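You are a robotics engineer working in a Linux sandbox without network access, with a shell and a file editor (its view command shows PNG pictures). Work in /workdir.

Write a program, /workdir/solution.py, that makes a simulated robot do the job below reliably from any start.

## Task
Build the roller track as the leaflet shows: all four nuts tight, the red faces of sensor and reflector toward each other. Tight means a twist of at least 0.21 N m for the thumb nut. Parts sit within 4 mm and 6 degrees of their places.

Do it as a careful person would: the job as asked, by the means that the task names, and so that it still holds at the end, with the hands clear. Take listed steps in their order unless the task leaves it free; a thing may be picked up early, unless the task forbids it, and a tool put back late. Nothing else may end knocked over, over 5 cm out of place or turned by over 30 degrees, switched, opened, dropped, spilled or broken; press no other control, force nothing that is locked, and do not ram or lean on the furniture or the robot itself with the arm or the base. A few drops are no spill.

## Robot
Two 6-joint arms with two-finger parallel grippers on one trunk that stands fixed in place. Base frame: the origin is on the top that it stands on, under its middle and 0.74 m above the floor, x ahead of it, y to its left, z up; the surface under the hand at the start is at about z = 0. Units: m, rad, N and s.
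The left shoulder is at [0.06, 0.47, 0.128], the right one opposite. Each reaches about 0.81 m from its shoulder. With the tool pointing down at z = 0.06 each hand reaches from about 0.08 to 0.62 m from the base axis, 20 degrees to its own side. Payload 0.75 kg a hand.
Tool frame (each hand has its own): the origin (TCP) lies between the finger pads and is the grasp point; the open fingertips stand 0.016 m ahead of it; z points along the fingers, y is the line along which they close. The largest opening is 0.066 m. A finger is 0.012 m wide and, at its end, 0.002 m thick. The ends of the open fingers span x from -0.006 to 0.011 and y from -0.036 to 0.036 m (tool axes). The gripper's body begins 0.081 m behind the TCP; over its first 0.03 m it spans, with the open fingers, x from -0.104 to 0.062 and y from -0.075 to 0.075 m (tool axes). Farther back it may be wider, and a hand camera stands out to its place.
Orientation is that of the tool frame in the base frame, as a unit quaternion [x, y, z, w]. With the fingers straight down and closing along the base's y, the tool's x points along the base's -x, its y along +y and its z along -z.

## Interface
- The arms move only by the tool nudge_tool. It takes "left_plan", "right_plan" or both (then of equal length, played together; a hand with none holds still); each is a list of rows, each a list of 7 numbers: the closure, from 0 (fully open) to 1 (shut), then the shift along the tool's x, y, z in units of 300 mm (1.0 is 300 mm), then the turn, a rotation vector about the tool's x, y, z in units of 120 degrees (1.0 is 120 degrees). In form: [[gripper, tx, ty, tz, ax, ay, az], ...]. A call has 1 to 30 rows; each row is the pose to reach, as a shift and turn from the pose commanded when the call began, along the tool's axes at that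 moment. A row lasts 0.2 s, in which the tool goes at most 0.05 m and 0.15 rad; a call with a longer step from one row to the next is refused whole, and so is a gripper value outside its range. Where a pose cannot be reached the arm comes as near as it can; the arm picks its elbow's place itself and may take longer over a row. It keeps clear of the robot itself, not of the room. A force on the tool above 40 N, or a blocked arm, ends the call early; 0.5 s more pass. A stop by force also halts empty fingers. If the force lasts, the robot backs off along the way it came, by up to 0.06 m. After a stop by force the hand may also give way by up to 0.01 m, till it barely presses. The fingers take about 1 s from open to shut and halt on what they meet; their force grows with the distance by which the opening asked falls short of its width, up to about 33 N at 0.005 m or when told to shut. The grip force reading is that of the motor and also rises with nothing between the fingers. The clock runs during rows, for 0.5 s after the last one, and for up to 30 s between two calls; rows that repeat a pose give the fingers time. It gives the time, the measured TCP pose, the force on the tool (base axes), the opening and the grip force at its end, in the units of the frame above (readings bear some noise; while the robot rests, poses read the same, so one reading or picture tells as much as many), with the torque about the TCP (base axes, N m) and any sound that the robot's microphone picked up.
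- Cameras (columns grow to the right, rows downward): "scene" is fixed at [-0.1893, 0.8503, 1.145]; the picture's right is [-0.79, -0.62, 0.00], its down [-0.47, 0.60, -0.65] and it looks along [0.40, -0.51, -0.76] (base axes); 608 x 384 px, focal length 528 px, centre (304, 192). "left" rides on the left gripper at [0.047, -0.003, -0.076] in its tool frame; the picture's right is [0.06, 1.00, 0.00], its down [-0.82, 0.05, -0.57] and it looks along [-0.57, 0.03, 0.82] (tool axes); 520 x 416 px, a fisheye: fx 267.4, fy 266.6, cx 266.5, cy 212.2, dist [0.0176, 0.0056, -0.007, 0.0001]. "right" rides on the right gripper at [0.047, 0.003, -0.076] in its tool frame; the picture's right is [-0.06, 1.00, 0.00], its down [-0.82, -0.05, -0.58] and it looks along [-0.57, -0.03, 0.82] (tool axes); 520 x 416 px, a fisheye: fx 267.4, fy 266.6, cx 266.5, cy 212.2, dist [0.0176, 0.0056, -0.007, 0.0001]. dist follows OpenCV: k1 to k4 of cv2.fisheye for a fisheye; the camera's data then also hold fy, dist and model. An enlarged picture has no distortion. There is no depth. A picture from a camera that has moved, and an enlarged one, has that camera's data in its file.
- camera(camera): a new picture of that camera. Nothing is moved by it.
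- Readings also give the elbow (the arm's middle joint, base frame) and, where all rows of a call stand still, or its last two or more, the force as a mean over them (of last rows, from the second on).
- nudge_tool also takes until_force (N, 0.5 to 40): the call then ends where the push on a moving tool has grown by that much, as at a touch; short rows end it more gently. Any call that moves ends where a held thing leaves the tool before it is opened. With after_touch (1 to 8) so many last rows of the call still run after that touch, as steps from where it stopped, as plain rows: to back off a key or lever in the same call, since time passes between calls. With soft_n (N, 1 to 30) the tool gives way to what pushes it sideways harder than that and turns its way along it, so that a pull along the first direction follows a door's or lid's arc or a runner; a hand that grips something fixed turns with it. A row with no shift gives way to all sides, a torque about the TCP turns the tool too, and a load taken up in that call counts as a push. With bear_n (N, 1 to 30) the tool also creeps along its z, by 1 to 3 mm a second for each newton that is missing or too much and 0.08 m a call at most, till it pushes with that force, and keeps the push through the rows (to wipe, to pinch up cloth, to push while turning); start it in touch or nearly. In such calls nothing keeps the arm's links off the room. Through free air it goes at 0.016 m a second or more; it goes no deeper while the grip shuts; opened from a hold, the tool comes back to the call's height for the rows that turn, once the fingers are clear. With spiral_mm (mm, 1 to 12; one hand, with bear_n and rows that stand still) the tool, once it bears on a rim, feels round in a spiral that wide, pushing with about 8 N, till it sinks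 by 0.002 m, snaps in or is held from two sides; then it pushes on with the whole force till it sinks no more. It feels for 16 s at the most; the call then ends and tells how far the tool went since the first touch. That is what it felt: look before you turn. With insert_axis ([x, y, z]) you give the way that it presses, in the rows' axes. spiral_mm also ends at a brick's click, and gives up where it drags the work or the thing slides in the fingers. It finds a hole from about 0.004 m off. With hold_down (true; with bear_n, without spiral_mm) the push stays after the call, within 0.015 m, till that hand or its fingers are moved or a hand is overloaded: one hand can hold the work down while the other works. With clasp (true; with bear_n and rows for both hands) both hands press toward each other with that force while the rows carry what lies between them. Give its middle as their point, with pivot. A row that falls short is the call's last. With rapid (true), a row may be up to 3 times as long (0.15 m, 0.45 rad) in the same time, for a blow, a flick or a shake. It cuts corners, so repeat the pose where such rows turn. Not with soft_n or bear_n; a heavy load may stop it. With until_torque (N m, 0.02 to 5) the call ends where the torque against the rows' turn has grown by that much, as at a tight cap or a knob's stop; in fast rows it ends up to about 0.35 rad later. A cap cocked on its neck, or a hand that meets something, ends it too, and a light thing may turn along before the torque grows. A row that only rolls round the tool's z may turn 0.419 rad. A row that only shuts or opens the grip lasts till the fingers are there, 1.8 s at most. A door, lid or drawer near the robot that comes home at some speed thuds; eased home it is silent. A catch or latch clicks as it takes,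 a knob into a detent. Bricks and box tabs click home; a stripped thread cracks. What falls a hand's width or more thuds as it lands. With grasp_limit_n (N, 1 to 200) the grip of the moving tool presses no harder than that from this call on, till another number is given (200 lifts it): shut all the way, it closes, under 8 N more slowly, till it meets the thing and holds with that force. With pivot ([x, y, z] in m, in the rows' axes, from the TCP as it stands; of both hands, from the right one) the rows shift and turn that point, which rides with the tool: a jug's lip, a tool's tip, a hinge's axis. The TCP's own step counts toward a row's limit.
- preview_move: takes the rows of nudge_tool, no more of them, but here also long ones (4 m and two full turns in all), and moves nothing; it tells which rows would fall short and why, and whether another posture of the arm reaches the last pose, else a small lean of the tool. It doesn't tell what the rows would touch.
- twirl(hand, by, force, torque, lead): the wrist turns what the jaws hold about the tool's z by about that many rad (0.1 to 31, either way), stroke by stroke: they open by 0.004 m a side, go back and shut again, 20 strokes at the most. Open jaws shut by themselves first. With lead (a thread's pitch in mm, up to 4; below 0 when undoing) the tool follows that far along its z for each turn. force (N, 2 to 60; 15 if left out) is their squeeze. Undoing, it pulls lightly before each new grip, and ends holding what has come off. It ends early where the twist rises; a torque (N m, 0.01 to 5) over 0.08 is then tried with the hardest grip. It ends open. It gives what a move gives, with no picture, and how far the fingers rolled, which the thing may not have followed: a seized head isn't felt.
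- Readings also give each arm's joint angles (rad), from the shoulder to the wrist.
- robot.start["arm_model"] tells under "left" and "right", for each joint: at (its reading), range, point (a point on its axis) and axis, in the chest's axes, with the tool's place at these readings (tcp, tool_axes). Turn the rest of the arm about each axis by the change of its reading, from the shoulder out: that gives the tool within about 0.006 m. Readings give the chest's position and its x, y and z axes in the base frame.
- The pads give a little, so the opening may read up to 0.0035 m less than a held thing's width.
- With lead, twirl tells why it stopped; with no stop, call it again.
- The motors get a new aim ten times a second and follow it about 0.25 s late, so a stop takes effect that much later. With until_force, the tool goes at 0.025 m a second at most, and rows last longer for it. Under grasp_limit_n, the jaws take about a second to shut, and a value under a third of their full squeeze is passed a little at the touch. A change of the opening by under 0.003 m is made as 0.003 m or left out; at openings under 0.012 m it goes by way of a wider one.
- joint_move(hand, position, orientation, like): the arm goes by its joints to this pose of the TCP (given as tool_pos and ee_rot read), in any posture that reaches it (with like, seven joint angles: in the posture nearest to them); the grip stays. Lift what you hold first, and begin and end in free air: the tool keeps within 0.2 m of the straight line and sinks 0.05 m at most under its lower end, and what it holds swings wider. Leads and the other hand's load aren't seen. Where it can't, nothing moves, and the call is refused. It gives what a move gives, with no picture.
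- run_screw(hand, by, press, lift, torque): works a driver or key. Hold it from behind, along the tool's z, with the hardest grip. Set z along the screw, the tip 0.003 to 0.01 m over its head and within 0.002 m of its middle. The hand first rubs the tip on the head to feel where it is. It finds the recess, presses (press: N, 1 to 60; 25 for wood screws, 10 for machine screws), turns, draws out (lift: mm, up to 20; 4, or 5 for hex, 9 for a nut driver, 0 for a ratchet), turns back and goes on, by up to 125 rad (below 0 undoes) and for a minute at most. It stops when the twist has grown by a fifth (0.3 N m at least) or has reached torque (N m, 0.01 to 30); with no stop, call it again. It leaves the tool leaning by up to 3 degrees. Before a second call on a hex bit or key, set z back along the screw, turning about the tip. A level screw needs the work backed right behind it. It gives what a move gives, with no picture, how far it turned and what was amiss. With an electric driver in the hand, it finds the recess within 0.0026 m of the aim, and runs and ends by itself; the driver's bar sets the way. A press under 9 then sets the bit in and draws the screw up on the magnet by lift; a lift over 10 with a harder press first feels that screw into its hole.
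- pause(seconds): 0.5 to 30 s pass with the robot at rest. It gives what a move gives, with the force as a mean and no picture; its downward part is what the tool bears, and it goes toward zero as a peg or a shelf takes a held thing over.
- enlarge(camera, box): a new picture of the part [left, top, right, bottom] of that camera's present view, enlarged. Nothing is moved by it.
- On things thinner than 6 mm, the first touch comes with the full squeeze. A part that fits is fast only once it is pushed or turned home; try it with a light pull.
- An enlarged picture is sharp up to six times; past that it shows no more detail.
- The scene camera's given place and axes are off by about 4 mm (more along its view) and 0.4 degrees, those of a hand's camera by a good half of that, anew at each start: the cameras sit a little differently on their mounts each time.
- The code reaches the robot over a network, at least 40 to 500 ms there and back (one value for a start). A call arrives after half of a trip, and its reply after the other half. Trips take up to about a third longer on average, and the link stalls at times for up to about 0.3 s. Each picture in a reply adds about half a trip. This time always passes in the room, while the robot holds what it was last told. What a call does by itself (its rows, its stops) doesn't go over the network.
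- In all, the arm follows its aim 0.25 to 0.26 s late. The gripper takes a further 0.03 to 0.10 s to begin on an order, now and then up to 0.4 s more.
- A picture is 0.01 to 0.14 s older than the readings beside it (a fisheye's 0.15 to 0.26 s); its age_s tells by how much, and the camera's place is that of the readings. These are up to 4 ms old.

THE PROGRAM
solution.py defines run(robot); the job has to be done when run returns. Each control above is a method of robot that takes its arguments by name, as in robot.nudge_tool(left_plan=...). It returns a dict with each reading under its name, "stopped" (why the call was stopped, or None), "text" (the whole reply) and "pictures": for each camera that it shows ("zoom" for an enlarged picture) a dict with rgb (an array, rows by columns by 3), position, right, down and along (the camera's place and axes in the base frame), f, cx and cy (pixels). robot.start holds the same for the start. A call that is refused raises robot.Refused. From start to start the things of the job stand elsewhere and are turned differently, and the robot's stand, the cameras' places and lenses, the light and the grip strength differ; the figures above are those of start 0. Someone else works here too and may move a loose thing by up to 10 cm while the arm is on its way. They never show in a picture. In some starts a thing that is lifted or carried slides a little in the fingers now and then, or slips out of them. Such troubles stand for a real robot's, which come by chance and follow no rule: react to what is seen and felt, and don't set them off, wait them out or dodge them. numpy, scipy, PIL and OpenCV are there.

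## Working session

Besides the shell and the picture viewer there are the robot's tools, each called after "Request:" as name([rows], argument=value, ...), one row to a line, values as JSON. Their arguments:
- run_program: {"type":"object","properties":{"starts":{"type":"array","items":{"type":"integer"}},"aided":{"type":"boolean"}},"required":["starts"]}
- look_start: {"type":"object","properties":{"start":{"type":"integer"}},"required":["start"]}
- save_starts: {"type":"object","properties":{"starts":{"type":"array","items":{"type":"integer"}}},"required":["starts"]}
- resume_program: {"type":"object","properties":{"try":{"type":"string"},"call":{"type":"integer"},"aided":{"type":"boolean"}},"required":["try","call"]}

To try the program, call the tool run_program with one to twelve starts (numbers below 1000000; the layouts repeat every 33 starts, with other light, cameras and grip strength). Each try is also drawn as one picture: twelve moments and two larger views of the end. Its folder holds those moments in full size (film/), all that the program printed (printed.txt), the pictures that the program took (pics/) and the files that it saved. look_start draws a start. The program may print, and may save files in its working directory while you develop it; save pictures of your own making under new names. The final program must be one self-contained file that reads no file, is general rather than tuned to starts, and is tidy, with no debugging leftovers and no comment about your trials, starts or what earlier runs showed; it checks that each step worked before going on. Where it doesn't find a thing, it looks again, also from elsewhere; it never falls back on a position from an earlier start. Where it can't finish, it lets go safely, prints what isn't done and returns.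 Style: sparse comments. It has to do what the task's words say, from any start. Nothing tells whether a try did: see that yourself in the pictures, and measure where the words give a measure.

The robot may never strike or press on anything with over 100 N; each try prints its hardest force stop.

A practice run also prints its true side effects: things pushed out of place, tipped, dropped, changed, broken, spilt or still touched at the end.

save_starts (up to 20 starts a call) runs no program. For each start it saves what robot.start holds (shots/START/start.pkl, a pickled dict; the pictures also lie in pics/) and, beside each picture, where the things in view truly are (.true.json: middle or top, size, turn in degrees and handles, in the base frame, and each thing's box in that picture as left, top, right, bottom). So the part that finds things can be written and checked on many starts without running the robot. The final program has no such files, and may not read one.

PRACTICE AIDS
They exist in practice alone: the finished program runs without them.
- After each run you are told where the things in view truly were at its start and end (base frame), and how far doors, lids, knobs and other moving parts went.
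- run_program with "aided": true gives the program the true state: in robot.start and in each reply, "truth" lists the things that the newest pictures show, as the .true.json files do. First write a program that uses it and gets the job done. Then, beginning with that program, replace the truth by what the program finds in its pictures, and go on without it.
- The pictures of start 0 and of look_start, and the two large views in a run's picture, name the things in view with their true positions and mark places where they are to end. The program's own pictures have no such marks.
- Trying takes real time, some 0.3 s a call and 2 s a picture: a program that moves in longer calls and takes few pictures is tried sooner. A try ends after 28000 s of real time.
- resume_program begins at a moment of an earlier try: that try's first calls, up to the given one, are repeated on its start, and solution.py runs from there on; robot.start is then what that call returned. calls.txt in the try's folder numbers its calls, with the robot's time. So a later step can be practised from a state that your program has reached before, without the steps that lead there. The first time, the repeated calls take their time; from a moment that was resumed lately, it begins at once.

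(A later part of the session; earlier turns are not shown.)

```bash
cd /workdir; cat src/a_base.py
```

```text
"""Builds the roller track: the arms calibrate themselves on the base plate, find the parts and fit them in order."""
import functools
import itertools

import cv2
import numpy as np
from scipy.optimize import nnls
from scipy.spatial.transform import Rotation

PI = np.pi
UP = np.array([0.0, 0.0, 1.0])


class Failed(Exception):
    """A step that could not be done."""


# ---------------------------------------------------------------- geometry

def pose(p=(0, 0, 0), R=None):
    T = np.eye(4)
    T[:3, 3] = p
    if R is not None:
        T[:3, :3] = R
    return T


def shift(x=0.0, y=0.0, z=0.0):
    return pose((x, y, z))


def rot_x(a):
    c, s = np.cos(a), np.sin(a)
    return np.array([[1, 0, 0, 0], [0, c, -s, 0], [0, s, c, 0], [0, 0, 0, 1.0]])


def rot_y(a):
    c, s = np.cos(a), np.sin(a)
    return np.array([[c, 0, s, 0], [0, 1, 0, 0], [-s, 0, c, 0], [0, 0, 0, 1.0]])


def rot_z(a):
    c, s = np.cos(a), np.sin(a)
    return np.array([[c, -s, 0, 0], [s, c, 0, 0], [0, 0, 1, 0], [0, 0, 0, 1.0]])


def planar(x, y, z, yaw):
    return shift(x, y, z) @ rot_z(yaw)


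def inv(T):
    R = T[:3, :3].T
    return pose(-R @ T[:3, 3], R)


def apply(T, P):
    return np.asarray(P) @ T[:3, :3].T + T[:3, 3]


def exp6(v):
    return pose(v[:3], cv2.Rodrigues(np.array(v[3:6], float))[0])


def log6(T):
    return np.r_[T[:3, 3], Rotation.from_matrix(T[:3, :3]).as_rotvec()]


def blend(A, B, t):
    return A @ exp6(log6(inv(A) @ B) * t)


def yaw_of(T):
    return np.arctan2(T[1, 0], T[0, 0])


def wrap(a, period=2 * PI):
    return (a + period / 2) % period - period / 2


def norm(v):
    return np.linalg.norm(v, axis=-1)


def unit(v):
    return v / (norm(v)[..., None] + 1e-12)


def lattice(low, high, step):
    return np.array(list(itertools.product(*[np.linspace(a, b, int((b - a) / step) + 2) for a, b in zip(low, high)])))


# -------------------------------------------------------------- kinematics

UPPER, CRANK, FORE, HAND = 0.3, 0.05955, 0.3, 0.1998
Q_LOW = np.array([-3.0, -1.7, 0.76, -2.0, 0.15, -2.95])
Q_HIGH = np.array([3.0, 1.2, 2.95, 2.0, 2.14, 2.95])


def shoulder(side):
    return np.array([0.06, 0.47 * side, 0.128])


def forward(side, q):
    T = pose(shoulder(side)) @ rot_z(-side * q[0]) @ rot_y(q[1]) @ shift(CRANK, 0, UPPER) @ rot_y(q[2])
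    return T @ shift(z=FORE) @ rot_z(-side * q[3]) @ rot_y(q[4]) @ rot_z(-side * q[5]) @ shift(z=HAND)


def inverse(side, T):
    w = T[:3, 3] - T[:3, 2] * HAND - shoulder(side)
    heading, r = np.arctan2(w[1], w[0]), np.hypot(w[0], w[1])
    upper, crank = np.hypot(UPPER, CRANK), np.arctan2(CRANK, UPPER)
    c = (w @ w - upper ** 2 - FORE ** 2) / (2 * upper * FORE)
    if abs(c) > 1:
        return None
    bend = np.arccos(c)
    q1 = np.arctan2(r, w[2]) - np.arctan2(FORE * np.sin(bend), upper + FORE * c) - crank
    M = (rot_z(heading) @ rot_y(q1 + bend + crank)).T @ pose(R=T[:3, :3])
    return np.array([-side * heading, q1, bend + crank, -side * np.arctan2(M[1, 2], M[0, 2]),
                     np.arccos(np.clip(M[2, 2], -1, 1)), -side * np.arctan2(M[2, 1], -M[2, 0])])


def jacobian(f, x, step=1e-5):
    y = f(x)
    return np.array([(f(x + step * e) - y) / step for e in np.eye(len(x))]).T


def friction(q):
    """Middle and half width of the band in which a joint's command may lie while the joint rests."""
    lever = CRANK * np.cos(q[1]) + UPPER * np.sin(q[1]) + FORE * np.sin(q[1] + q[2]) + 0.06 * np.sin(q[1] + q[2] + q[4])
    return (np.array([0, 0.002 - 0.04 * lever, -0.009, 0, 0, 0]),
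            np.array([0.003, 0.001 + 0.027 * lever, 0.007, 0.0025, 0.004, 0.003]))


class Arm:
    """One arm. Its poses are true poses: the readings corrected by the calibrated joint offsets."""

    def __init__(self, robot, name):
        self.robot, self.name = robot, name
        self.side = 1 if name == "left" else -1
        self.offsets = np.zeros(6)
        self.mount = np.zeros(6)
        self.closure = 0.0
        self.held = None
        self.bench = None
        self.sense = self.aim = None
        self.read(robot.start)
        self.relax()

    def read(self, reply):
        self.read_pose = pose(reply[self.name + "_tool_pos"], Rotation.from_quat(reply[self.name + "_ee_rot"]).as_matrix())
        q = np.delete(reply[self.name + "_joint angles"], 2)
        error = lambda x: log6(inv(self.read_pose) @ forward(self.side, x)) * [1, 1, 1, 0.15, 0.15, 0.15]
        J = jacobian(error, q)
        self.q = q - np.linalg.solve(J.T @ J + 0.002 * np.eye(6), J.T @ error(q))
        self.opening = reply[self.name + "_opening"]
        self.force = np.array(reply[self.name + "_contact_force"])

    @property
    def tool(self):
        return forward(self.side, self.q + self.offsets)

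    def solve(self, T, margin=0.0):
        q = inverse(self.side, T)
        if q is None:
            return None
        q = q - self.offsets
        return q if np.all(q > Q_LOW + margin) and np.all(q < Q_HIGH - margin) else None

    def send(self, commands, closures=None, **options):
        """Plays joint commands as rows; steps too long for a row are divided."""
        closures = [self.closure] * len(commands) if closures is None else closures
        rows, last = [], self.command
        for q, closure in zip(commands, closures):
            q = np.clip(q, Q_LOW - 0.05, Q_HIGH + 0.04)
            step = log6(inv(forward(self.side, last)) @ forward(self.side, q))
            n = int(max(norm(step[:3]) / 0.046, norm(step[3:]) / 0.138)) + 1
            rows += [(last + (q - last) * (i + 1) / n, closure) for i in range(n)]
            last = q
        for k in range(0, len(rows), 30):
            start = inv(forward(self.side, self.command))
            plan = [[float(c), *(log6(start @ forward(self.side, q)) / ([0.3] * 3 + [2 * PI / 3] * 3)).tolist()]
                    for q, c in rows[k:k + 30]]
            reply = self.robot.nudge_tool(**{self.name + "_plan": plan}, **options)
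            self.command, self.closure = rows[k:k + 30][-1]
            self.read(reply)
            if reply["stopped"]:
                self.command = self.q
                return reply["stopped"]
        return None

    def follow(self, path, closure=None, free=True, rest=1):
        """Runs through joint targets, leading each joint by its friction. With free, nothing is expected to be touched."""
        middle, band = friction(self.q)
        lead = np.clip((self.command - self.q - middle) / band, -1, 1)
        commands, last, before = [], self.q, self.q
        for q in path:
            turned = np.abs(q - last) > 0.0007
            lead = np.where(turned, np.sign(q - last), lead)
            last = np.where(turned, q, last)
            middle, band = friction(q)
            commands.append(last + middle + lead * band)
        commands += commands[-1:] * rest
        stopped = self.send(commands, None if closure is None else [closure] * len(commands))
        if free and not stopped:
            middle, band = friction(self.q)
            moved = np.abs(self.q - before) > 0.002
            slack = np.clip((self.command - self.q - middle) / band, -1, 1)
            self.command = self.q + middle + band * np.where(moved, lead, slack)
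        return stopped

    def line(self, T, step=0.03, start=None):
        """Joint targets along the straight way to T, easing in and out."""
        start = self.tool if start is None else start
        way = log6(inv(start) @ T)
        n = int(max(norm(way[:3]) / step, norm(way[3:]) / 0.09) * 1.3) + 1
        path = [inverse(self.side, blend(start, T, ease((i + 1) / n))) for i in range(n)]
        if any(q is None for q in path):
            raise Failed("a pose is out of the %s arm's reach" % self.name)
        return [q - self.offsets for q in path]

    def sweep(self, q0, q1):
        """Joint targets from q0 to q1, evenly in the joints."""
        poses = [forward(self.side, q0 + (q1 - q0) * t) for t in np.linspace(0, 1, 5)]
        steps = np.array([log6(inv(a) @ b) for a, b in zip(poses, poses[1:])])
        n = int(4 * max(norm(steps[:, :3]).max() / 0.04, norm(steps[:, 3:]).max() / 0.125) * 1.25) + 1
        return [q0 + (q1 - q0) * ease((i + 1) / n) for i in range(n)]

    def approach(self, T, point, lever):
        """Comes down to T with each joint turning one way only, so that its friction stays the same."""
        goal = self.line(T)[-1]
        rise = self.line(shift(z=0.01) @ T)[-1] - goal
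        self.sense = np.where(rise > 0, -1, 1)
        back = -self.sense * np.maximum(np.abs(rise), 0.008)
        stopped = self.follow([goal + k * back for k in (1.8, 1.8, 1.5, 1.2, 1.0)])
        self.aim = self.q
        for k in (0.5, 0.2, 0.0):
            stopped = stopped or self.creep(forward(self.side, goal + k * back + self.offsets), point, lever)
        return stopped

    def creep(self, T, point, lever):
        """Goes on toward T as the approach did. Most of all, it keeps a point of the tool and the yaw in line."""
        goal = self.line(T)[-1]

        def error(q):
            tool = forward(self.side, q + self.offsets)
            turn = log6(tool @ inv(T))[3:]
            return np.r_[apply(tool, point) * [1, 1, 0.35], turn * [0.05, 0.05, lever], 0.02 * q]
        J = jacobian(error, goal)
        change = self.sense * nnls(J * self.sense, J @ (goal - self.aim))[0]
        n = int(norm(T[:3, 3] - self.tool[:3, 3]) / 0.004) + 2
        stopped = self.send([self.command + change * min(1, (i + 1) / n) for i in range(n + 1)])
        self.aim = 0.4 * (self.aim + change) + 0.6 * self.q
        return stopped

    def relax(self):
        """Takes the command to lie amid the friction band, as after a control that moved the tool by itself."""
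        self.command = self.q + friction(self.q)[0]


def ease(t):
    """Progress that speeds up in the first fifth of the time and slows down in the last."""
    if t < 0.2:
        return t * t / 0.32
    return 1 - (1 - t) ** 2 / 0.32 if t > 0.8 else (t - 0.1) / 0.8
```

```bash
cd /workdir; cat src/g_job.py
```

```text
# ------------------------------------------------------------------ the job

# How far below the mouth of its seat a part is checked on its way down, and the offsets (mm) with which it is tried.
LEVELS = {"rail": (0.007, 0.013, 0.04, 0.08), "strip": (0.007, 0.013, 0.08), "roller": (0.007, 0.017, 0.08), "brake roller": (0.007, 0.017, 0.08),
          "nut": (0.002,), "end stop": (0.007, 0.08), "sensor": (0.007, 0.08), "reflector": (0.007, 0.08)}
TRIES = ((0, 0), (0, 0), (1.3, 0), (-1.3, 0), (0, 1.2), (0, -1.2), (2.6, 0), (-2.6, 0), (1.3, 1.5), (-1.3, -1.5), (1.3, -1.5), (-1.3, 1.5))


class Moved(Failed):
    """A part is not where it was last seen."""


def closure_for(opening):
    return float(np.clip(1 - opening / MAX_OPENING, 0, 1))


def note(*words):
    pass


class Job:
    def __init__(self, robot):
        self.robot = robot
        self.arms = [Arm(robot, "left"), Arm(robot, "right")]
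        self.calibration = Calibration(self.arms)
        self.seats = seats()
        self.cell = self.taken = None

    # ---- moving and looking

    def other(self, arm):
        return self.arms[arm is self.arms[0]]

    def space(self, arm, without=None):
        return Space(self.cell, arm, self.other(arm), arm.held[0] if arm.held else without)

    def move(self, arm, path, opening=None, **options):
        stopped = arm.follow(path, None if opening is None else closure_for(opening), **options)
        if stopped:
            raise Failed("the %s arm was stopped: %s" % (arm.name, stopped))

    def travel(self, arm, T, opening=None):
        """Goes to T through free air."""
        goal = arm.solve(T)
        load = apply(inv(arm.held[1]), arm.held[0].points) if arm.held else None
        route = None if goal is None else self.space(arm).route(arm.q, goal, max(arm.opening, opening or 0), load)
        if route is None:
            raise Failed("there is no free way for the %s arm" % arm.name)
        path = [q for a, b in zip([arm.q] + route, route) for q in arm.sweep(a, b)]
        self.move(arm, path, opening, rest=2)

    def park(self, arm):
        T = hover(0.3, 0.45 * arm.side, 0.26)
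        if norm(arm.tool[:3, 3] - T[:3, 3]) > 0.03:
            self.travel(arm, T)

    def look(self, arm):
        return View(arm, self.robot.camera(camera=arm.name)["pictures"][arm.name])

    def look_from(self, arm, poses):
        """A view from the first of the poses that the arm can get to, or None."""
        space = self.space(arm)
        for T in poses:
            q = arm.solve(T, 0.03)
            if q is not None and space.clearance(q, MAX_OPENING) > 0.015 and space.route(arm.q, q, MAX_OPENING):
                self.travel(arm, T, MAX_OPENING)
                return self.look(arm)
        return None

    def boxes(self, without=None):
        return [box for part in self.cell.parts if part is not without for box in part.boxes()]

    # ---- getting to know the cell

    def find_plate(self):
        views = [View(arm, self.robot.start["pictures"][arm.name]) for arm in self.arms]
        for x, y in ((0.31, 0.14), (0.3, 0.25), (0.25, 0.15)):
            for arm in self.arms:
                self.move(arm, arm.sweep(arm.q, arm.solve(hover(x, y * arm.side, 0.27))), MAX_OPENING, rest=2)
                views.append(self.look(arm))
                arm.bench = bench_colour([view.rgb for view in views if view.arm is arm])
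            for view in views[:-5:-1]:
                self.calibration.add(view)
            if self.calibration.records:
                return views
        raise Failed("the base plate was not found")

    def calibrate(self, arm):
        """Views of the plate from many postures."""
        views, s = [], arm.side
        for dx, dy, z, yaw, tilt in ((-0.03, 0.1, 0.2, -90, 8), (0.015, 0.1, 0.14, -130, 0), (-0.07, 0.06, 0.14, -45, 0),
                                     (-0.05, 0.05, 0.15, 30, 0), (-0.12, 0.1, 0.2, 0, -10), (-0.02, 0.08, 0.17, -20, 20)):
            x, y = self.calibration.x[:2]
            view = self.look_from(arm, [hover(x + dx, y - 0.03 + s * (dy + extra), z, np.radians(yaw) * s, np.radians(tilt))
                                        for extra in np.arange(0, 0.4, 0.02)])
            if view:
                self.calibration.add(view)
                views.append(view)
        return views

    def overview(self, arm, offset=0.0):
        """Views of the arm's half of the bench."""
        x, y = self.calibration.x[:2] + offset
        views = []
        for dx, dy, z, tilt in ((-0.17, 0.17, 0.27, 0), (0, 0.2, 0.27, 0), (0.11, 0.22, 0.31, 10), (0.14, 0.42, 0.3, 8), (0, 0.42, 0.28, 0), (-0.14, 0.42, 0.28, 0)):
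            shifts = [d for e in np.arange(0, 0.4, 0.02) for d in ((0, e), (e, 0), (-e, 0))]
            views.append(self.look_from(arm, [hover(max(x + dx, 0.17) + ex, y + arm.side * (dy + ey), z, 0, np.radians(tilt)) for ex, ey in shifts]))
        self.park(arm)
        return [view for view in views if view]

    def survey(self):
        views = self.find_plate()
        self.cell = Cell(self.calibration.plate)
        self.cell.leaflet = shift(self.cell.plate[0, 3] + 0.11, self.cell.plate[1, 3] - 0.05)
        self.park(self.arms[1])
        for arm in self.arms:
            views += self.calibrate(arm) + self.overview(arm)
        for view in views:
            view.update()
        self.cell = Cell(self.calibration.plate)
        self.cell.find_furniture(views)
        self.cell.find_parts(views)
        for part in self.cell.parts:
            part.faced = part.kind not in ("sensor", "reflector") or face_red(part, views)
        self.cell.find_clutter()

    # ---- taking and setting down

    def refine(self, part, view, distance):
        """Updates the pose of a part at rest from a view. False if the view doesn't show it there."""
        prior = resting(part, distance, min(0.15, distance / part.high[0])) + wobble(view, part.T)
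        fit = Fit([view], part.edges, part.T, prior, (9, 6, 4, 2.5), self.boxes(part))
        note("refine", part.kind, fit.seen, round(fit.score, 2), np.round(log6(inv(part.T) @ fit.T) * 1e3, 1))
        if fit.score > 0.25 and fit.support > 8:
            part.T = fit.T
            return True
        return False

    def read_face(self, arm, part):
        """Looks at a sensor or reflector from the side to tell which face is the red one."""
        for distance in (0.07, 0.1, 0.13):
            poses = [planar(*part.T[:2, 3], 0, yaw_of(part.T) + side + turn) @ hover(-distance, 0, z, 0, tilt)
                     for tilt in (0, 0.3, 0.6) for turn in (0, 0.6, -0.6) for side in (PI / 2, -PI / 2) for z in (0.13, 0.17)]
            view = None if part.faced else self.look_from(arm, poses)
            part.faced = part.faced or bool(view and self.refine(part, view, 0.003) and face_red(part, [view]))
        if not part.faced:
            raise Moved(part)

    def way_to(self, arm, part, grip):
        way = reach(self.space(arm, part), part, part.T, grip, leans=LEANS + (0.35, -0.35) * part.round)
        if way is None:
            raise Failed("the %s can't be gripped as planned" % part.kind)
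        return way

    def take(self, move):
        arm, part, grip = move.arm, move.part, move.grip
        self.park(self.other(arm))
        self.travel(arm, move.take.top, MAX_OPENING)
        if not self.refine(part, self.look(arm), 0.003):
            raise Moved(part)
        way = self.way_to(arm, part, grip)
        self.move(arm, arm.line(shift(z=way.rise) @ way.T), way.opening + 0.012, rest=2)
        if not self.refine(part, self.look(arm), 0.0015):
            self.move(arm, arm.line(way.top))
            raise Moved(part)
        way = self.way_to(arm, part, grip)
        self.move(arm, arm.line(shift(z=way.rise - 0.004) @ way.T), way.opening, rest=2)
        self.move(arm, arm.line(way.T, 0.015), rest=2)
        error = log6(inv(way.T) @ arm.tool)
        arm.send([arm.command] * 2, [1.0, 1.0])
        note("grip", np.round(error * 1e3, 1), np.round(log6(inv(way.T) @ arm.tool) * 1e3, 1), arm.opening)
        if not -0.0055 < arm.opening - grip.width < 0.0035:
            self.let_go(arm, way)
            raise Moved(part)
        self.taken = grip.T @ exp6(error * [1, 0, 1, 0, 1, 0])
        arm.held = part, self.taken
        self.move(arm, arm.line(shift(z=way.rise) @ way.T, 0.02))
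        self.move(arm, arm.line(way.top), rest=2)
        self.in_hand(arm)

    def let_go(self, arm, way):
        arm.send([arm.command] * 2, [closure_for(way.opening)] * 2)
        arm.held = None
        T = arm.tool
        self.move(arm, arm.line(shift(z=way.rise) @ T, 0.02), free=False)
        self.move(arm, arm.line(way.top), MAX_OPENING, rest=2)

    def in_hand(self, arm):
        """Measures how the part lies in the fingers."""
        (part, held), view = arm.held, self.look(arm)
        fit, slid = in_fingers(part, self.taken, view, held)
        note("in hand", part.kind, fit.seen, round(fit.score, 2), "SLID" * slid, np.round(log6(self.taken @ inv(view.tool) @ fit.T) * 1e3, 1))
        if fit.score > 0.3:
            arm.held = part, inv(fit.T) @ view.tool
            self.taken = arm.held[1] if slid else self.taken
        part.T = view.tool @ inv(arm.held[1])
        return view

    def carry(self, move):
        """Brings the part over its place."""
        arm = move.arm
        T = move.put.top @ inv(move.grip.T) @ arm.held[1]
        self.travel(arm, T if arm.solve(T, 0.02) is not None else move.put.top)

    def put_aside(self, move):
        arm, part, way = move.arm, move.part, move.put
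        self.carry(move)
        self.in_hand(arm)
        self.move(arm, arm.line(shift(z=0.012) @ move.T @ arm.held[1]), rest=2)
        self.in_hand(arm)
        self.move(arm, arm.line(shift(z=-0.0015) @ move.T @ arm.held[1], 0.006), free=False, rest=2)
        part.T = self.cell.lay(part, arm.tool @ inv(arm.held[1]))
        self.let_go(arm, way)

    # ---- fitting

    def sight(self, move):
        """Measures the held part and the plate in one view. Gives the pose that the part is to get, in that view's terms."""
        view, plate = self.in_hand(move.arm), self.cell.plate
        fit = Fit([view], plate_edges, plate, wobble(view, plate, 0.001, 0.003), (5, 3, 2), self.boxes())
        note("  plate", fit.seen, round(fit.score, 2), np.round(((fit.T @ inv(plate) @ move.T)[:3, 3] - move.T[:3, 3]) * 1e3, 1))
        return fit.T @ inv(plate) @ move.T if fit.support > 20 and fit.score > 0.5 else move.T

    def enter(self, move, offset):
        """Lowers the held part from above its seat, level by level. False if it hangs on the way."""
        arm, part = move.arm, move.part
        depth = move.seat.mouth - move.T[2, 3]
        ends = np.outer([1, -1], [0.9 * part.high[0], 0, 0])
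        self.move(arm, arm.line(shift(z=depth + 0.02) @ move.T @ arm.held[1]), free=False, rest=2)
        goal = self.sight(move)

        def target(z):
            return shift(z=z) @ goal @ offset @ arm.held[1], inv(arm.held[1])[:3, 3], max(0.03, part.high[0])
        arm.approach(*target(depth + 0.003))
        note("  above", np.round(apply(inv(shift(z=depth) @ goal) @ arm.tool @ inv(arm.held[1]), ends) - ends, 4).ravel() * 1e3)
        for level in LEVELS[part.kind]:
            z = max(depth - level, -0.0015)
            if arm.creep(*target(z)):
                return False
            goal = self.sight(move)
            heights = apply(inv(goal) @ part.T, ends)[:, 2]
            note("  level", level, np.round(apply(inv(shift(z=z) @ goal) @ part.T, ends) - ends, 4).ravel() * 1e3, arm.force)
            if heights.max() > max(z, 0) + 0.0035:
                return False
        return True

    def insert(self, move):
        arm, part, seat = move.arm, move.part, move.seat
        self.carry(move)
        if not any(self.enter(move, shift(x / 1000, y / 1000)) for x, y in TRIES):
            raise Failed("the %s doesn't go into its place" % seat.name)
        if part.kind == "nut":
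            self.screw(move)
        self.let_go(arm, move.put)
        part.T = self.cell.plate @ min(seat.poses(), key=lambda T: norm(log6(inv(self.cell.plate @ T) @ move.T)))
        self.refine(part, self.look(arm), 0.002)
        part.fitted, seat.part = True, part

    def screw(self, move):
        arm = move.arm
        for _ in range(4):
            r = self.robot.twirl(hand=arm.name, by=31, force=20, torque=0.3, lead=1.25)
            arm.read(r)
            arm.relax()
            note("twirl", r["text"].split("time_s")[0][:400], np.round((arm.tool @ inv(arm.held[1]))[:3, 3] - move.T[:3, 3], 4))
            self.look(arm)
            if "twist" in r["text"][:400]:
                break

    # ---- the steps

    def carry_out(self, move):
        note("==", move.arm.name, move.part.kind, "->", move.seat.name if move.seat else np.round(move.T[:2, 3], 3), round(move.cost, 1),
             "tilt", round(np.degrees(np.arccos(-move.grip.T[2, 2]))))
        self.take(move)
        self.insert(move) if move.seat else self.put_aside(move)

    def in_the_way(self):
        frame = [(self.cell.plate, PLATE_LOW + [0.004, 0.004, 0], PLATE_HIGH + [-0.004, -0.004, 0.1])]
        return [part for part in self.cell.parts if not part.fitted and distances(apply(part.T, part.points), frame).min() < 0]

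    def step(self):
        """Does the next thing that has to be done. False when all is done."""
        planner = Planner(self.cell, self.arms)
        free = [seat for seat in self.seats if not seat.part]
        if not free:
            return False
        for part in self.in_the_way():
            move = planner.aside(part, next(seat for seat in free if seat.kind == part.kind))
            if move:
                self.carry_out(move)
                return True
        parts = [part for part in self.cell.parts if part.kind == free[0].kind and not part.fitted]
        for part in parts:
            if not part.faced:
                arm = min(self.arms, key=lambda arm: norm(shoulder(arm.side) - part.middle))
                self.park(self.other(arm))
                self.read_face(arm, part)
        move = planner.next_move(parts, free[0])
        if move is None:
            raise Failed("no way was found to fit the " + free[0].name)
        self.carry_out(move)
        return True
```

```bash
cd /workdir; cat src/b_vision.py; cat src/c_calib.py
```

```text
# ------------------------------------------------------------------ vision

def ramp(v, low, high):
    return np.clip((v - low) / (high - low), 0, 1)


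def bench_colour(pictures):
    """The colour of the green bench top in a camera; all other colours are judged against it."""
    c = np.concatenate([cv2.blur(p[:200, 60:-60].astype(np.float32), (5, 5))[::3, ::3].reshape(-1, 3) for p in pictures]) + 2
    red, blue = np.log(c[:, 0] / c[:, 1]), np.log(c[:, 2] / c[:, 1])
    green = -(red + blue) / 2
    plain = (np.abs(red - blue) < 0.35) & (green < 0.42) & (c[:, 1] > 0.55 * np.percentile(c[:, 1], 85))
    pick = plain & (np.abs(green - np.percentile(green[plain], 75)) < 0.03)
    return np.median(c[pick], axis=0)


def tones(c):
    """Redness, blueness and lightness of colours that are given relative to the bench top."""
    c = np.log(c + 0.04)
    return c[..., 0] - c[..., 1], c[..., 2] - c[..., 1], c.mean(-1)


COLOURS = {
    "bench": lambda r, b, light: ramp(np.hypot(r, b), 0.075, 0.035) * ramp(light, -1.2, -0.8),
    "greenish": lambda r, b, light: ramp(np.hypot(r, b), 0.17, 0.07) * ramp(light, -1.0, -0.6),
    "plate": lambda r, b, light: ramp(np.hypot(r - 0.02, b - 0.135), 0.075, 0.04),
    "grey": lambda r, b, light: ramp(np.hypot(r - 0.105, b - 0.09), 0.09, 0.05),
    "white": lambda r, b, light: COLOURS["grey"](r, b, light) * ramp(light, -0.3, 0.0),
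    "steel": lambda r, b, light: COLOURS["grey"](r, b, light) * ramp(light, -0.55, 0.1),
    "black": lambda r, b, light: COLOURS["grey"](r, b, light) * ramp(light, -0.15, -0.35),
    "yellow": lambda r, b, light: ramp(b, -0.2, -0.35) * ramp(r, 0.34, 0.27),
    "orange": lambda r, b, light: ramp(r, 0.3, 0.42) * ramp(b, -0.06, -0.16),
    "red": lambda r, b, light: ramp(r, 0.3, 0.45) * ramp(b, -0.16, -0.06),
    "warm": lambda r, b, light: ramp(r, 0.15, 0.4),
    "blue": lambda r, b, light: ramp(b - r, 0.22, 0.38),
    "any": lambda r, b, light: np.ones_like(r)}


def colour(kind, c):
    """How well colours relative to the bench top fit a class, from 0 to 1."""
    return COLOURS[kind](*tones(c))


class View:
    """A picture of a hand camera. Its pose follows the arm's calibration."""

    def __init__(self, arm, picture):
        self.arm, self.q, self.opening = arm, arm.q, arm.opening
        self.rgb = picture["rgb"]
        self.image = cv2.GaussianBlur(self.rgb.astype(np.float32), (0, 0), 0.7)
        self.focal = np.array([picture["f"], picture.get("fy", picture["f"])])
        self.centre = np.array([picture["cx"], picture["cy"]]) - 0.5
        self.dist = picture.get("dist")
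        axes = Rotation.from_matrix(np.array([picture[k] for k in ("right", "down", "along")]).T).as_matrix()
        self.on_tool = inv(forward(arm.side, arm.q)) @ pose(picture["position"], axes)
        self.update()

    def placed(self, offsets, mount):
        return forward(self.arm.side, self.q + offsets) @ self.on_tool @ exp6(mount)

    def update(self):
        self.tool = forward(self.arm.side, self.q + self.arm.offsets)
        self.T = self.placed(self.arm.offsets, self.arm.mount)
        self.free = np.zeros(self.rgb.shape[:2], np.uint8)
        cv2.circle(self.free, tuple(int(c) for c in self.centre), int(self.focal[0]), 255, -1)
        for finger in fingers(self.opening):
            self.cover(apply(self.tool, finger))

    def project(self, P):
        Q = (P - self.T[:3, 3]) @ self.T[:3, :3]
        r = np.hypot(Q[..., 0], Q[..., 1]) + 1e-9
        t = np.minimum(np.arctan2(r, Q[..., 2]), 1.5)
        k, t2 = self.dist, t * t
        scale = t * (1 + t2 * (k[0] + t2 * (k[1] + t2 * (k[2] + t2 * k[3])))) / r
        return Q[..., :2] * scale[..., None] * self.focal + self.centre

    def cover(self, outline, margin=3):
        """Marks a closed outline in space as hiding what lies behind it."""
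        dense = np.concatenate([np.linspace(a, b, 8) for a, b in zip(outline, np.roll(outline, -1, 0))])
        pixels = [np.round(self.project(dense)).astype(np.int32)]
        cv2.fillPoly(self.free, pixels, 0)
        cv2.polylines(self.free, pixels, True, 0, 2 * margin)

    def lookup(self, image, uv):
        flat = uv.reshape(-1, 2).astype(np.float32)
        count = len(flat)
        grid = np.pad(flat, ((0, -count % 256 or 256 * (count == 0)), (0, 0))).reshape(-1, 256, 2)
        values = cv2.remap(image, grid, None, cv2.INTER_LINEAR)
        return values.reshape(-1, *image.shape[2:])[:count].reshape(*uv.shape[:-1], *image.shape[2:])

    def colours(self, uv):
        """Colours relative to the bench top. What is overexposed counts as white, whatever the camera's colour cast."""
        raw = self.lookup(self.image, uv)
        c, clipped = raw / self.arm.bench, ramp(raw.min(-1, keepdims=True), 235, 252)
        return c + clipped * (c.max(-1, keepdims=True) * np.float32([1, 0.9, 0.985]) - c)

    def sees(self, uv):
        return self.lookup(self.free, uv) > 250


def fingers(opening):
    """Outlines of the fingers in the tool frame, as the hand's camera sees them."""
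    shape = np.array([[-0.001, 0, 0.016], [0.009, 0, 0.016], [0.009, 0.002, 0.016], [0.017, 0.022, -0.028], [0.027, 0.026, -0.04],
                      [0.027, 0.03, -0.06], [0.03, 0.06, -0.075], [-0.02, 0.03, -0.08], [-0.028, 0.007, -0.06], [-0.029, 0.0055, -0.043]])
    return [(shape + [0, opening / 2, 0]) * [1, s, 1] for s in (1, -1)]


class Edges:
    """Points on the edges of a thing, with their directions and the colours to be seen inside and outside."""

    def __init__(self):
        self.parts = []

    def add(self, points, along, outward, inside, outside="any"):
        points = np.atleast_2d(points)
        self.parts.append((points, np.broadcast_to(along, points.shape), np.broadcast_to(outward, points.shape), inside, outside))

    def line(self, a, b, outward, inside, outside="any", step=0.004):
        a, b = np.asarray(a, float), np.asarray(b, float)
        n = max(1, int(norm(b - a) / step))
        self.add(a + (b - a) * ((np.arange(n) + 0.5) / n)[:, None], unit(b - a), outward, inside, outside)

    def polygon(self, corners, z, inside, outside="any", step=0.004):
        corners = np.c_[corners, np.full(len(corners), z)]
        for a, b in zip(corners, np.roll(corners, -1, 0)):
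            self.line(a, b, np.cross(unit(b - a), UP), inside, outside, step)

    def box(self, eye, low, high, inside, outside="any", step=0.004, rounding=0.0003):
        """The silhouette of a box with rounded edges as seen from eye."""
        ends = np.array([np.add(low, rounding), np.subtract(high, rounding)])
        for i, j, k in ((0, 1, 2), (1, 2, 0), (2, 0, 1)):
            for m, n in itertools.product((0, 1), repeat=2):
                if ((eye[j] - ends[m, j]) * (2 * m - 1) > 0) != ((eye[k] - ends[n, k]) * (2 * n - 1) > 0):
                    line = ends.copy()
                    line[:, j], line[:, k] = ends[m, j], ends[n, k]
                    outward = unit(np.cross(line[1] - line[0], eye - line[0]))
                    outward *= np.sign(outward[j] * (2 * m - 1) + outward[k] * (2 * n - 1))
                    self.line(*(line + rounding * outward), outward, inside, outside, step)

    def rod(self, eye, a, b, radius, inside, outside="any", step=0.004):
        """The two long silhouettes of a cylinder."""
        along = unit(b - a)
        toward = eye - a - along * ((eye - a) @ along)
        lean = min(radius / norm(toward), 1.0)
        for s in (1, -1):
            outward = unit(toward) * lean + s * np.cross(along, unit(toward)) * np.sqrt(1 - lean ** 2)
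            self.line(a + radius * outward, b + radius * outward, outward, inside, outside, step)

    def hole(self, centre, radius, count=10):
        a = np.arange(count) * 2 * PI / count
        outward = np.c_[np.cos(a), np.sin(a), 0 * a]
        self.add(centre + radius * outward, np.cross(UP, outward), outward, "dark")

    def arrays(self):
        points, along, outward = (np.concatenate([p[i] for p in self.parts]) for i in range(3))
        cues = np.concatenate([[p[3] + " " + p[4]] * len(p[0]) for p in self.parts])
        return points, along, outward, cues


def hidden(eye, points, boxes):
    """Which points lie behind one of the boxes (pose, low corner, high corner), seen from eye."""
    behind = np.zeros(len(points), bool)
    for T, low, high in boxes:
        back = inv(T)
        start = apply(back, eye)
        way = apply(back, points) - start
        way[np.abs(way) < 1e-9] = 1e-9
        a, b = (low - start) / way, (high - start) / way
        enter, leave = np.minimum(a, b).max(1), np.maximum(a, b).min(1)
        behind |= (enter < leave) & (enter > 0) & (enter < 0.995)
    return behind


def trace(view, edges, T, reach, boxes=()):
    """Searches across each visible model edge. Gives points, pixels found, normals and their quality."""
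    points, along, outward, cues = edges(apply(inv(T), view.T[:3, 3])).arrays()
    uv = view.project(apply(T, points))
    keep = view.sees(uv)
    keep[keep] = ~hidden(view.T[:3, 3], apply(T, points[keep]), boxes)
    points, along, outward, cues, uv = points[keep], along[keep], outward[keep], cues[keep], uv[keep]
    tangent = unit(view.project(apply(T, points + along * 1e-4)) - uv)
    normal = tangent[:, ::-1] * [1, -1]
    normal *= np.where(((view.project(apply(T, points + outward * 1e-4)) - uv) * normal).sum(1) < 0, -1, 1)[:, None]
    step, pad = 0.5, 5
    s = np.arange(-int(reach / step) - pad, int(reach / step) + pad + 1) * step
    line = uv[:, None] + s[:, None] * normal[:, None]
    c = sum(view.colours(line + k * tangent[:, None]) for k in (-1.2, 0, 1.2)) / 3
    change = norm(c[:, pad + 2:2 - pad] - c[:, pad - 2:-2 - pad])
    fits = np.zeros_like(change)
    for cue in np.unique(cues):
        inside, outside = cue.split()
        rows = cues == cue
        inner, outer = c[rows, :-2 * pad], c[rows, 2 * pad:]
        if inside == "light":
            fits[rows] = ramp(tones(inner)[2] - tones(outer)[2], 0.05, 0.25)
        elif inside == "dark":
            fits[rows] = ramp(tones(outer)[2] - tones(inner)[2], 0.05, 0.25)
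        elif inside == "any":
            fits[rows] = ramp(norm(inner - outer) / norm(inner + outer + 0.1), 0.03, 0.1)
        else:
            fits[rows] = np.maximum(colour(inside, inner) - 0.8 * colour(inside, outer), 0)
        fits[rows] *= colour(outside, outer)
    peak = np.zeros_like(change, bool)
    peak[:, 1:-1] = (change[:, 1:-1] >= change[:, :-2]) & (change[:, 1:-1] > change[:, 2:])
    s, line = s[pad:-pad], line[:, pad:-pad]
    quality = fits * peak * view.sees(line) * ramp(change, 0.02, 0.08)
    best = np.clip((quality * np.sqrt(change) * np.exp(-0.7 * (s / reach) ** 2)).argmax(1), 1, len(s) - 2)
    i = np.arange(len(best))
    a, b, d = change[i, best - 1], change[i, best], change[i, best + 1]
    found = s[best] + step * np.clip((a - d) / (2 * np.minimum(a - 2 * b + d, -1e-6)), -1, 1)
    return points, uv + found[:, None] * normal, normal, quality[i, best]


class Fit:
    """The pose that brings a model's edges onto those in the views, starting from a guess with covariance."""

    def __init__(self, views, edges, guess, covariance, reaches=(7, 4, 2.5), boxes=(), start=None):
        prior = np.linalg.inv(covariance)
        T = guess if start is None else start
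        for reach in reaches:
            found = [(view, *trace(view, edges, T, reach, boxes)) for view in views]
            for _ in range(3):
                misses, rows, qualities = [], [], []
                for view, points, pixels, normal, quality in found:
                    at = [(view.project(apply(T, points + d)) * normal).sum(1) for d in np.r_[[[0, 0, 0]], np.eye(3) * 1e-5]]
                    slope = (np.array(at[1:]) - at[0]).T / 1e-5
                    misses.append(at[0] - (pixels * normal).sum(1))
                    rows.append(np.c_[slope, np.cross(points, slope)])
                    qualities.append(quality)
                miss, J, quality = np.concatenate(misses), np.concatenate(rows), np.concatenate(qualities)
                weight = quality / (1 + (miss / (0.3 * reach)) ** 2) ** 2 / (0.6 + 0.25 * reach) ** 2
                self.information, self.pull = J.T @ (J * weight[:, None]), J.T @ (miss * weight)
                step = -np.linalg.solve(self.information + prior, self.pull + prior @ log6(inv(guess) @ T))
                self.pull = self.pull + self.information @ step
                T = T @ exp6(step)
        self.T = T
        self.seen = len(miss)
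        self.points = np.concatenate([f[1] for f in found])
        self.agree = quality * ramp(np.abs(miss), 2.0, 1.0)
        self.support = self.agree.sum()
        self.score = self.support / max(self.seen, 1)
        self.covariance = np.linalg.inv(self.information + prior)
        pixels = np.concatenate([f[0].project(apply(T, f[1])) + 1000 * i for i, f in enumerate(found)])
        crowd = ramp(norm(pixels[:, None] - pixels), 3.5, 0).sum(1)
        change = log6(inv(guess) @ T)
        self.merit = ((self.agree - 0.2) / crowd).sum() - 0.5 * change @ prior @ change


def wobble(view, T, distance=0.0003, angle=0.002):
    """The uncertainty of a view's own pose, expressed as a covariance of the pose T."""
    C = inv(T) @ view.T
    A = np.eye(6)
    A[:3, 3:] = np.cross(np.eye(3), C[:3, 3])
    return A @ spread(*[distance] * 3, *[angle] * 3) @ A.T


def spread(*sigmas):
    return np.diag(np.square(sigmas))


class Grid:
    """A raster over the bench; rows run along x and columns along y."""

    def __init__(self, low, high, cell):
        self.low, self.cell = np.array(low), cell
        x, y = np.meshgrid(np.arange(low[0], high[0], cell), np.arange(low[1], high[1], cell), indexing="ij")
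        self.xy = np.stack([x, y], -1)

    def at(self, z):
        return np.concatenate([self.xy, np.full(self.xy.shape[:2] + (1,), z)], -1)

    def paint(self, view, z):
        """The view's colours on the level z, and how well it sees each cell."""
        points = self.at(z)
        uv = view.project(points)
        ray = view.T[:3, 3] - points
        steep = ray[..., 2] / norm(ray)
        return view.colours(uv), (view.sees(uv) * ramp(steep, 0.4, 0.9) * (0.3 / norm(ray))).astype(np.float32)

    def share(self, views, z, kind):
        """How much of a colour class the views see on the level z, and how well they see each cell."""
        total, weights = 0.0, 0.0
        for view in views:
            c, weight = self.paint(view, z)
            total, weights = total + colour(kind, c) * weight, weights + weight
        return total / (weights + 1e-3), weights

    def stencil(self, rectangles, yaw):
        """A kernel that takes the weighted means over rectangles (x0, x1, y0, y1, weight) turned by yaw."""
        n = int(max(np.hypot(max(map(abs, r[:2])), max(map(abs, r[2:4]))) for r in rectangles) / self.cell) + 2
        i, j = np.mgrid[-n:n + 1, -n:n + 1] * self.cell
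        x, y = i * np.cos(yaw) + j * np.sin(yaw), j * np.cos(yaw) - i * np.sin(yaw)
        kernel = np.zeros(x.shape)
        for x0, x1, y0, y1, weight in rectangles:
            area = np.clip(np.minimum(x - x0, x1 - x) / self.cell + 0.5, 0, 1) * np.clip(np.minimum(y - y0, y1 - y) / self.cell + 0.5, 0, 1)
            kernel += weight * area / area.sum()
        return kernel.astype(np.float32)

    def match(self, image, rectangles, yaw):
        return cv2.filter2D(image.astype(np.float32), -1, self.stencil(rectangles, yaw), borderType=cv2.BORDER_CONSTANT)

    def peaks(self, scores, yaws, count, least, apart):
        """The best (score, x, y, yaw) in a stack of score maps, one for each yaw."""
        scores = np.array(scores)
        best, which = scores.max(0), scores.argmax(0)
        found = []
        while len(found) < count:
            at = np.unravel_index(best.argmax(), best.shape)
            if best[at] < least:
                break
            yaw = yaws[which[at]]
            found.append((float(best[at]), *self.xy[at], yaw))
            d = self.xy - self.xy[at]
            best[(np.abs(d @ [np.cos(yaw), np.sin(yaw)]) < apart[0]) & (np.abs(d @ [-np.sin(yaw), np.cos(yaw)]) < apart[1])] = -9
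        return found


# ------------------------------------------- the base plate and calibration
# Plate frame: origin amid the four studs at bench level, x along the flow, y toward the sensor's side.

PLATE_TOP, STUD_TOP = 0.012, 0.080
PLATE_LOW, PLATE_HIGH = np.array([-0.15, -0.105, 0.0]), np.array([0.225, 0.105, PLATE_TOP])
STUDS = [(x, y) for y in (0.088, -0.088) for x in (-0.125, 0.125)]
LETTERING = [np.array(outline) / 1000 for outline in (
    [(-64.2, 9.2), (-77.5, 9.2), (-77.5, -8.8), (-73.6, -8.8), (-73.6, -2.1), (-64.3, -2.1), (-64.3, 0.8), (-73.6, 0.8), (-73.6, 6.3), (-64.2, 6.3)],
    [(-61.3, 9.2), (-61.3, -8.8), (-47.8, -8.8), (-47.8, -5.8), (-57.5, -5.8), (-57.5, 9.2)],
    [(-36.6 + 9.3 * np.cos(a), 0.1 + 9.5 * np.sin(a)) for a in np.arange(14) * PI / 7],
    [(-36.6 + 5.4 * np.cos(a), 0.2 - 6.4 * np.sin(a)) for a in np.arange(10) * PI / 5],
    [(-26.2, 9.2), (-21.4, -8.8), (-17, -8.8), (-13.8, 4.6), (-10.6, -8.8), (-6, -8.8), (-1.3, 9.2), (-5.2, 9.2), (-8.2, -4.2), (-11.4, 9.2), (-15.8, 9.2), (-19.2, -4.6), (-22.2, 9.2)],
    [(80, 0), (47.8, 16), (47.8, 4), (7.8, 4), (7.8, -4), (47.8, -4), (47.8, -16)])]


def plate_edges(eye):
    edges = Edges()
    for outline in LETTERING:
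        edges.polygon(outline, PLATE_TOP, "light", step=0.005)
    corners = np.array([(-0.1497, -0.1047), (0.2247, -0.1047), (0.2247, 0.1047), (-0.1497, 0.1047)])
    for a, b in zip(corners, np.roll(corners, -1, 0)):
        outward = np.cross(np.r_[unit(b - a), 0], UP)
        z = 0.0006 if (eye[:2] - a) @ outward[:2] > 0 else PLATE_TOP - 0.0005
        edges.line([*a, z], [*b, z], outward, "dark", "greenish", step=0.005)
    return edges


def plate_candidates(view):
    """Rough poses of the plate in a view whose own pose is still uncertain."""
    grid = Grid((0.08, -0.62), (0.62, 0.42), 0.004)
    c, weight = grid.paint(view, PLATE_TOP)
    seen = weight > 0
    plate, bench, white = (colour(kind, c) * seen for kind in ("plate", "bench", "white"))
    body = [(-0.14, 0.215, -0.095, 0.095, 1.0), (-0.14, 0.215, 0.11, 0.14, -0.2), (-0.14, 0.215, -0.14, -0.11, -0.2),
            (-0.185, -0.155, -0.1, 0.1, -0.2), (0.23, 0.26, -0.1, 0.1, -0.1)]
    mark = [(-0.078, 0.075, -0.009, 0.009, 0.5), (-0.078, 0.075, 0.018, 0.03, -0.25), (-0.078, 0.075, -0.03, -0.018, -0.25)]
    yaws = -PI / 2 + np.radians(np.arange(-15, 16, 3))
    scores = [grid.match(plate - bench, body, a) + grid.match(white, mark, a) for a in yaws]
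    return [planar(x, y, 0, yaw) for _, x, y, yaw in grid.peaks(scores, yaws, 3, 0.1, (0.02, 0.02))]


class Calibration:
    """Estimates the plate's pose and both arms' joint offsets and camera mounts from views of the plate."""

    ARM_SIGMA = [0.015, 0.008, 0.008, 0.05, 0.05, 0.05, 0.002, 0.002, 0.0025, 0.003, 0.003, 0.003]

    def __init__(self, arms):
        self.arms = arms
        self.records = []
        self.centre = np.r_[0.34, 0.0, -PI / 2, np.zeros(24)]
        self.sigma = np.r_[0.3, 0.5, 0.3, self.ARM_SIGMA, self.ARM_SIGMA]
        self.x = self.centre.copy()
        self.covariance = spread(*self.sigma)

    @property
    def plate(self):
        return planar(self.x[0], self.x[1], 0, self.x[2])

    def expected(self, view, x):
        """The plate's pose in the view's camera frame."""
        own = x[3:].reshape(2, 12)[self.arms.index(view.arm)]
        return inv(view.placed(own[:6], own[6:])) @ planar(x[0], x[1], 0, x[2])

    def slopes(self, view):
        back = inv(self.expected(view, self.x))
        return jacobian(lambda x: log6(back @ self.expected(view, x)), self.x)

    def measure(self, view, boxes=()):
        """Fits the plate in a view, searching as widely as the calibration is still uncertain."""
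        view.update()
        J = self.slopes(view)
        covariance = J @ self.covariance @ J.T + wobble(view, self.plate)
        if np.trace(covariance[:2, :2]) < 0.004 ** 2:
            fit = Fit([view], plate_edges, self.plate, covariance, (6, 3.5, 2), boxes)
            return fit if fit.support > 40 and fit.score > 0.4 else None
        loose = covariance + spread(0.01, 0.01, 0.002, 0.01, 0.01, 0.03)
        fits = [Fit([view], plate_edges, T, loose, (16, 12, 9, 6, 4, 3), boxes) for T in plate_candidates(view) + [self.plate]]
        fit = Fit([view], plate_edges, max(fits, key=lambda f: f.support).T, loose, (4, 2.5, 2), boxes)
        lettering = fit.agree[np.all(np.abs(fit.points[:, :2]) < [0.1, 0.03], axis=1)].sum()
        return fit if lettering > 35 and fit.score > 0.45 else None

    def add(self, view, boxes=()):
        fit = self.measure(view, boxes)
        if fit:
            spoil = np.linalg.inv(2 * np.eye(6) + fit.information @ wobble(view, fit.T, 0.0002, 0.0007))
            self.records.append([view, inv(fit.T) @ view.T, spoil @ fit.information, spoil @ fit.pull, None])
            self.solve()
        return fit

    def solve(self):
        for _ in range(3):
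            H = np.diag(self.sigma ** -2.0)
            g = H @ (self.x - self.centre)
            for record in self.records:
                if record[4] is None or len(self.records) <= 8:
                    record[4] = self.slopes(record[0])
                view, back, information, pull, J = record
                miss = log6(back @ self.expected(view, self.x))
                trust = 1 / max(1.0, miss @ information @ miss / 15) if len(self.records) > 5 else 1.0
                H += trust * J.T @ information @ J
                g += trust * J.T @ (information @ miss + pull)
            step = np.linalg.solve(H, g)
            self.x = self.x - step
            if np.abs(step).max() < 0.001:
                break
        self.covariance = np.linalg.inv(H)
        for arm, own in zip(self.arms, self.x[3:].reshape(2, 12)):
            arm.offsets, arm.mount = own[:6], own[6:]
```

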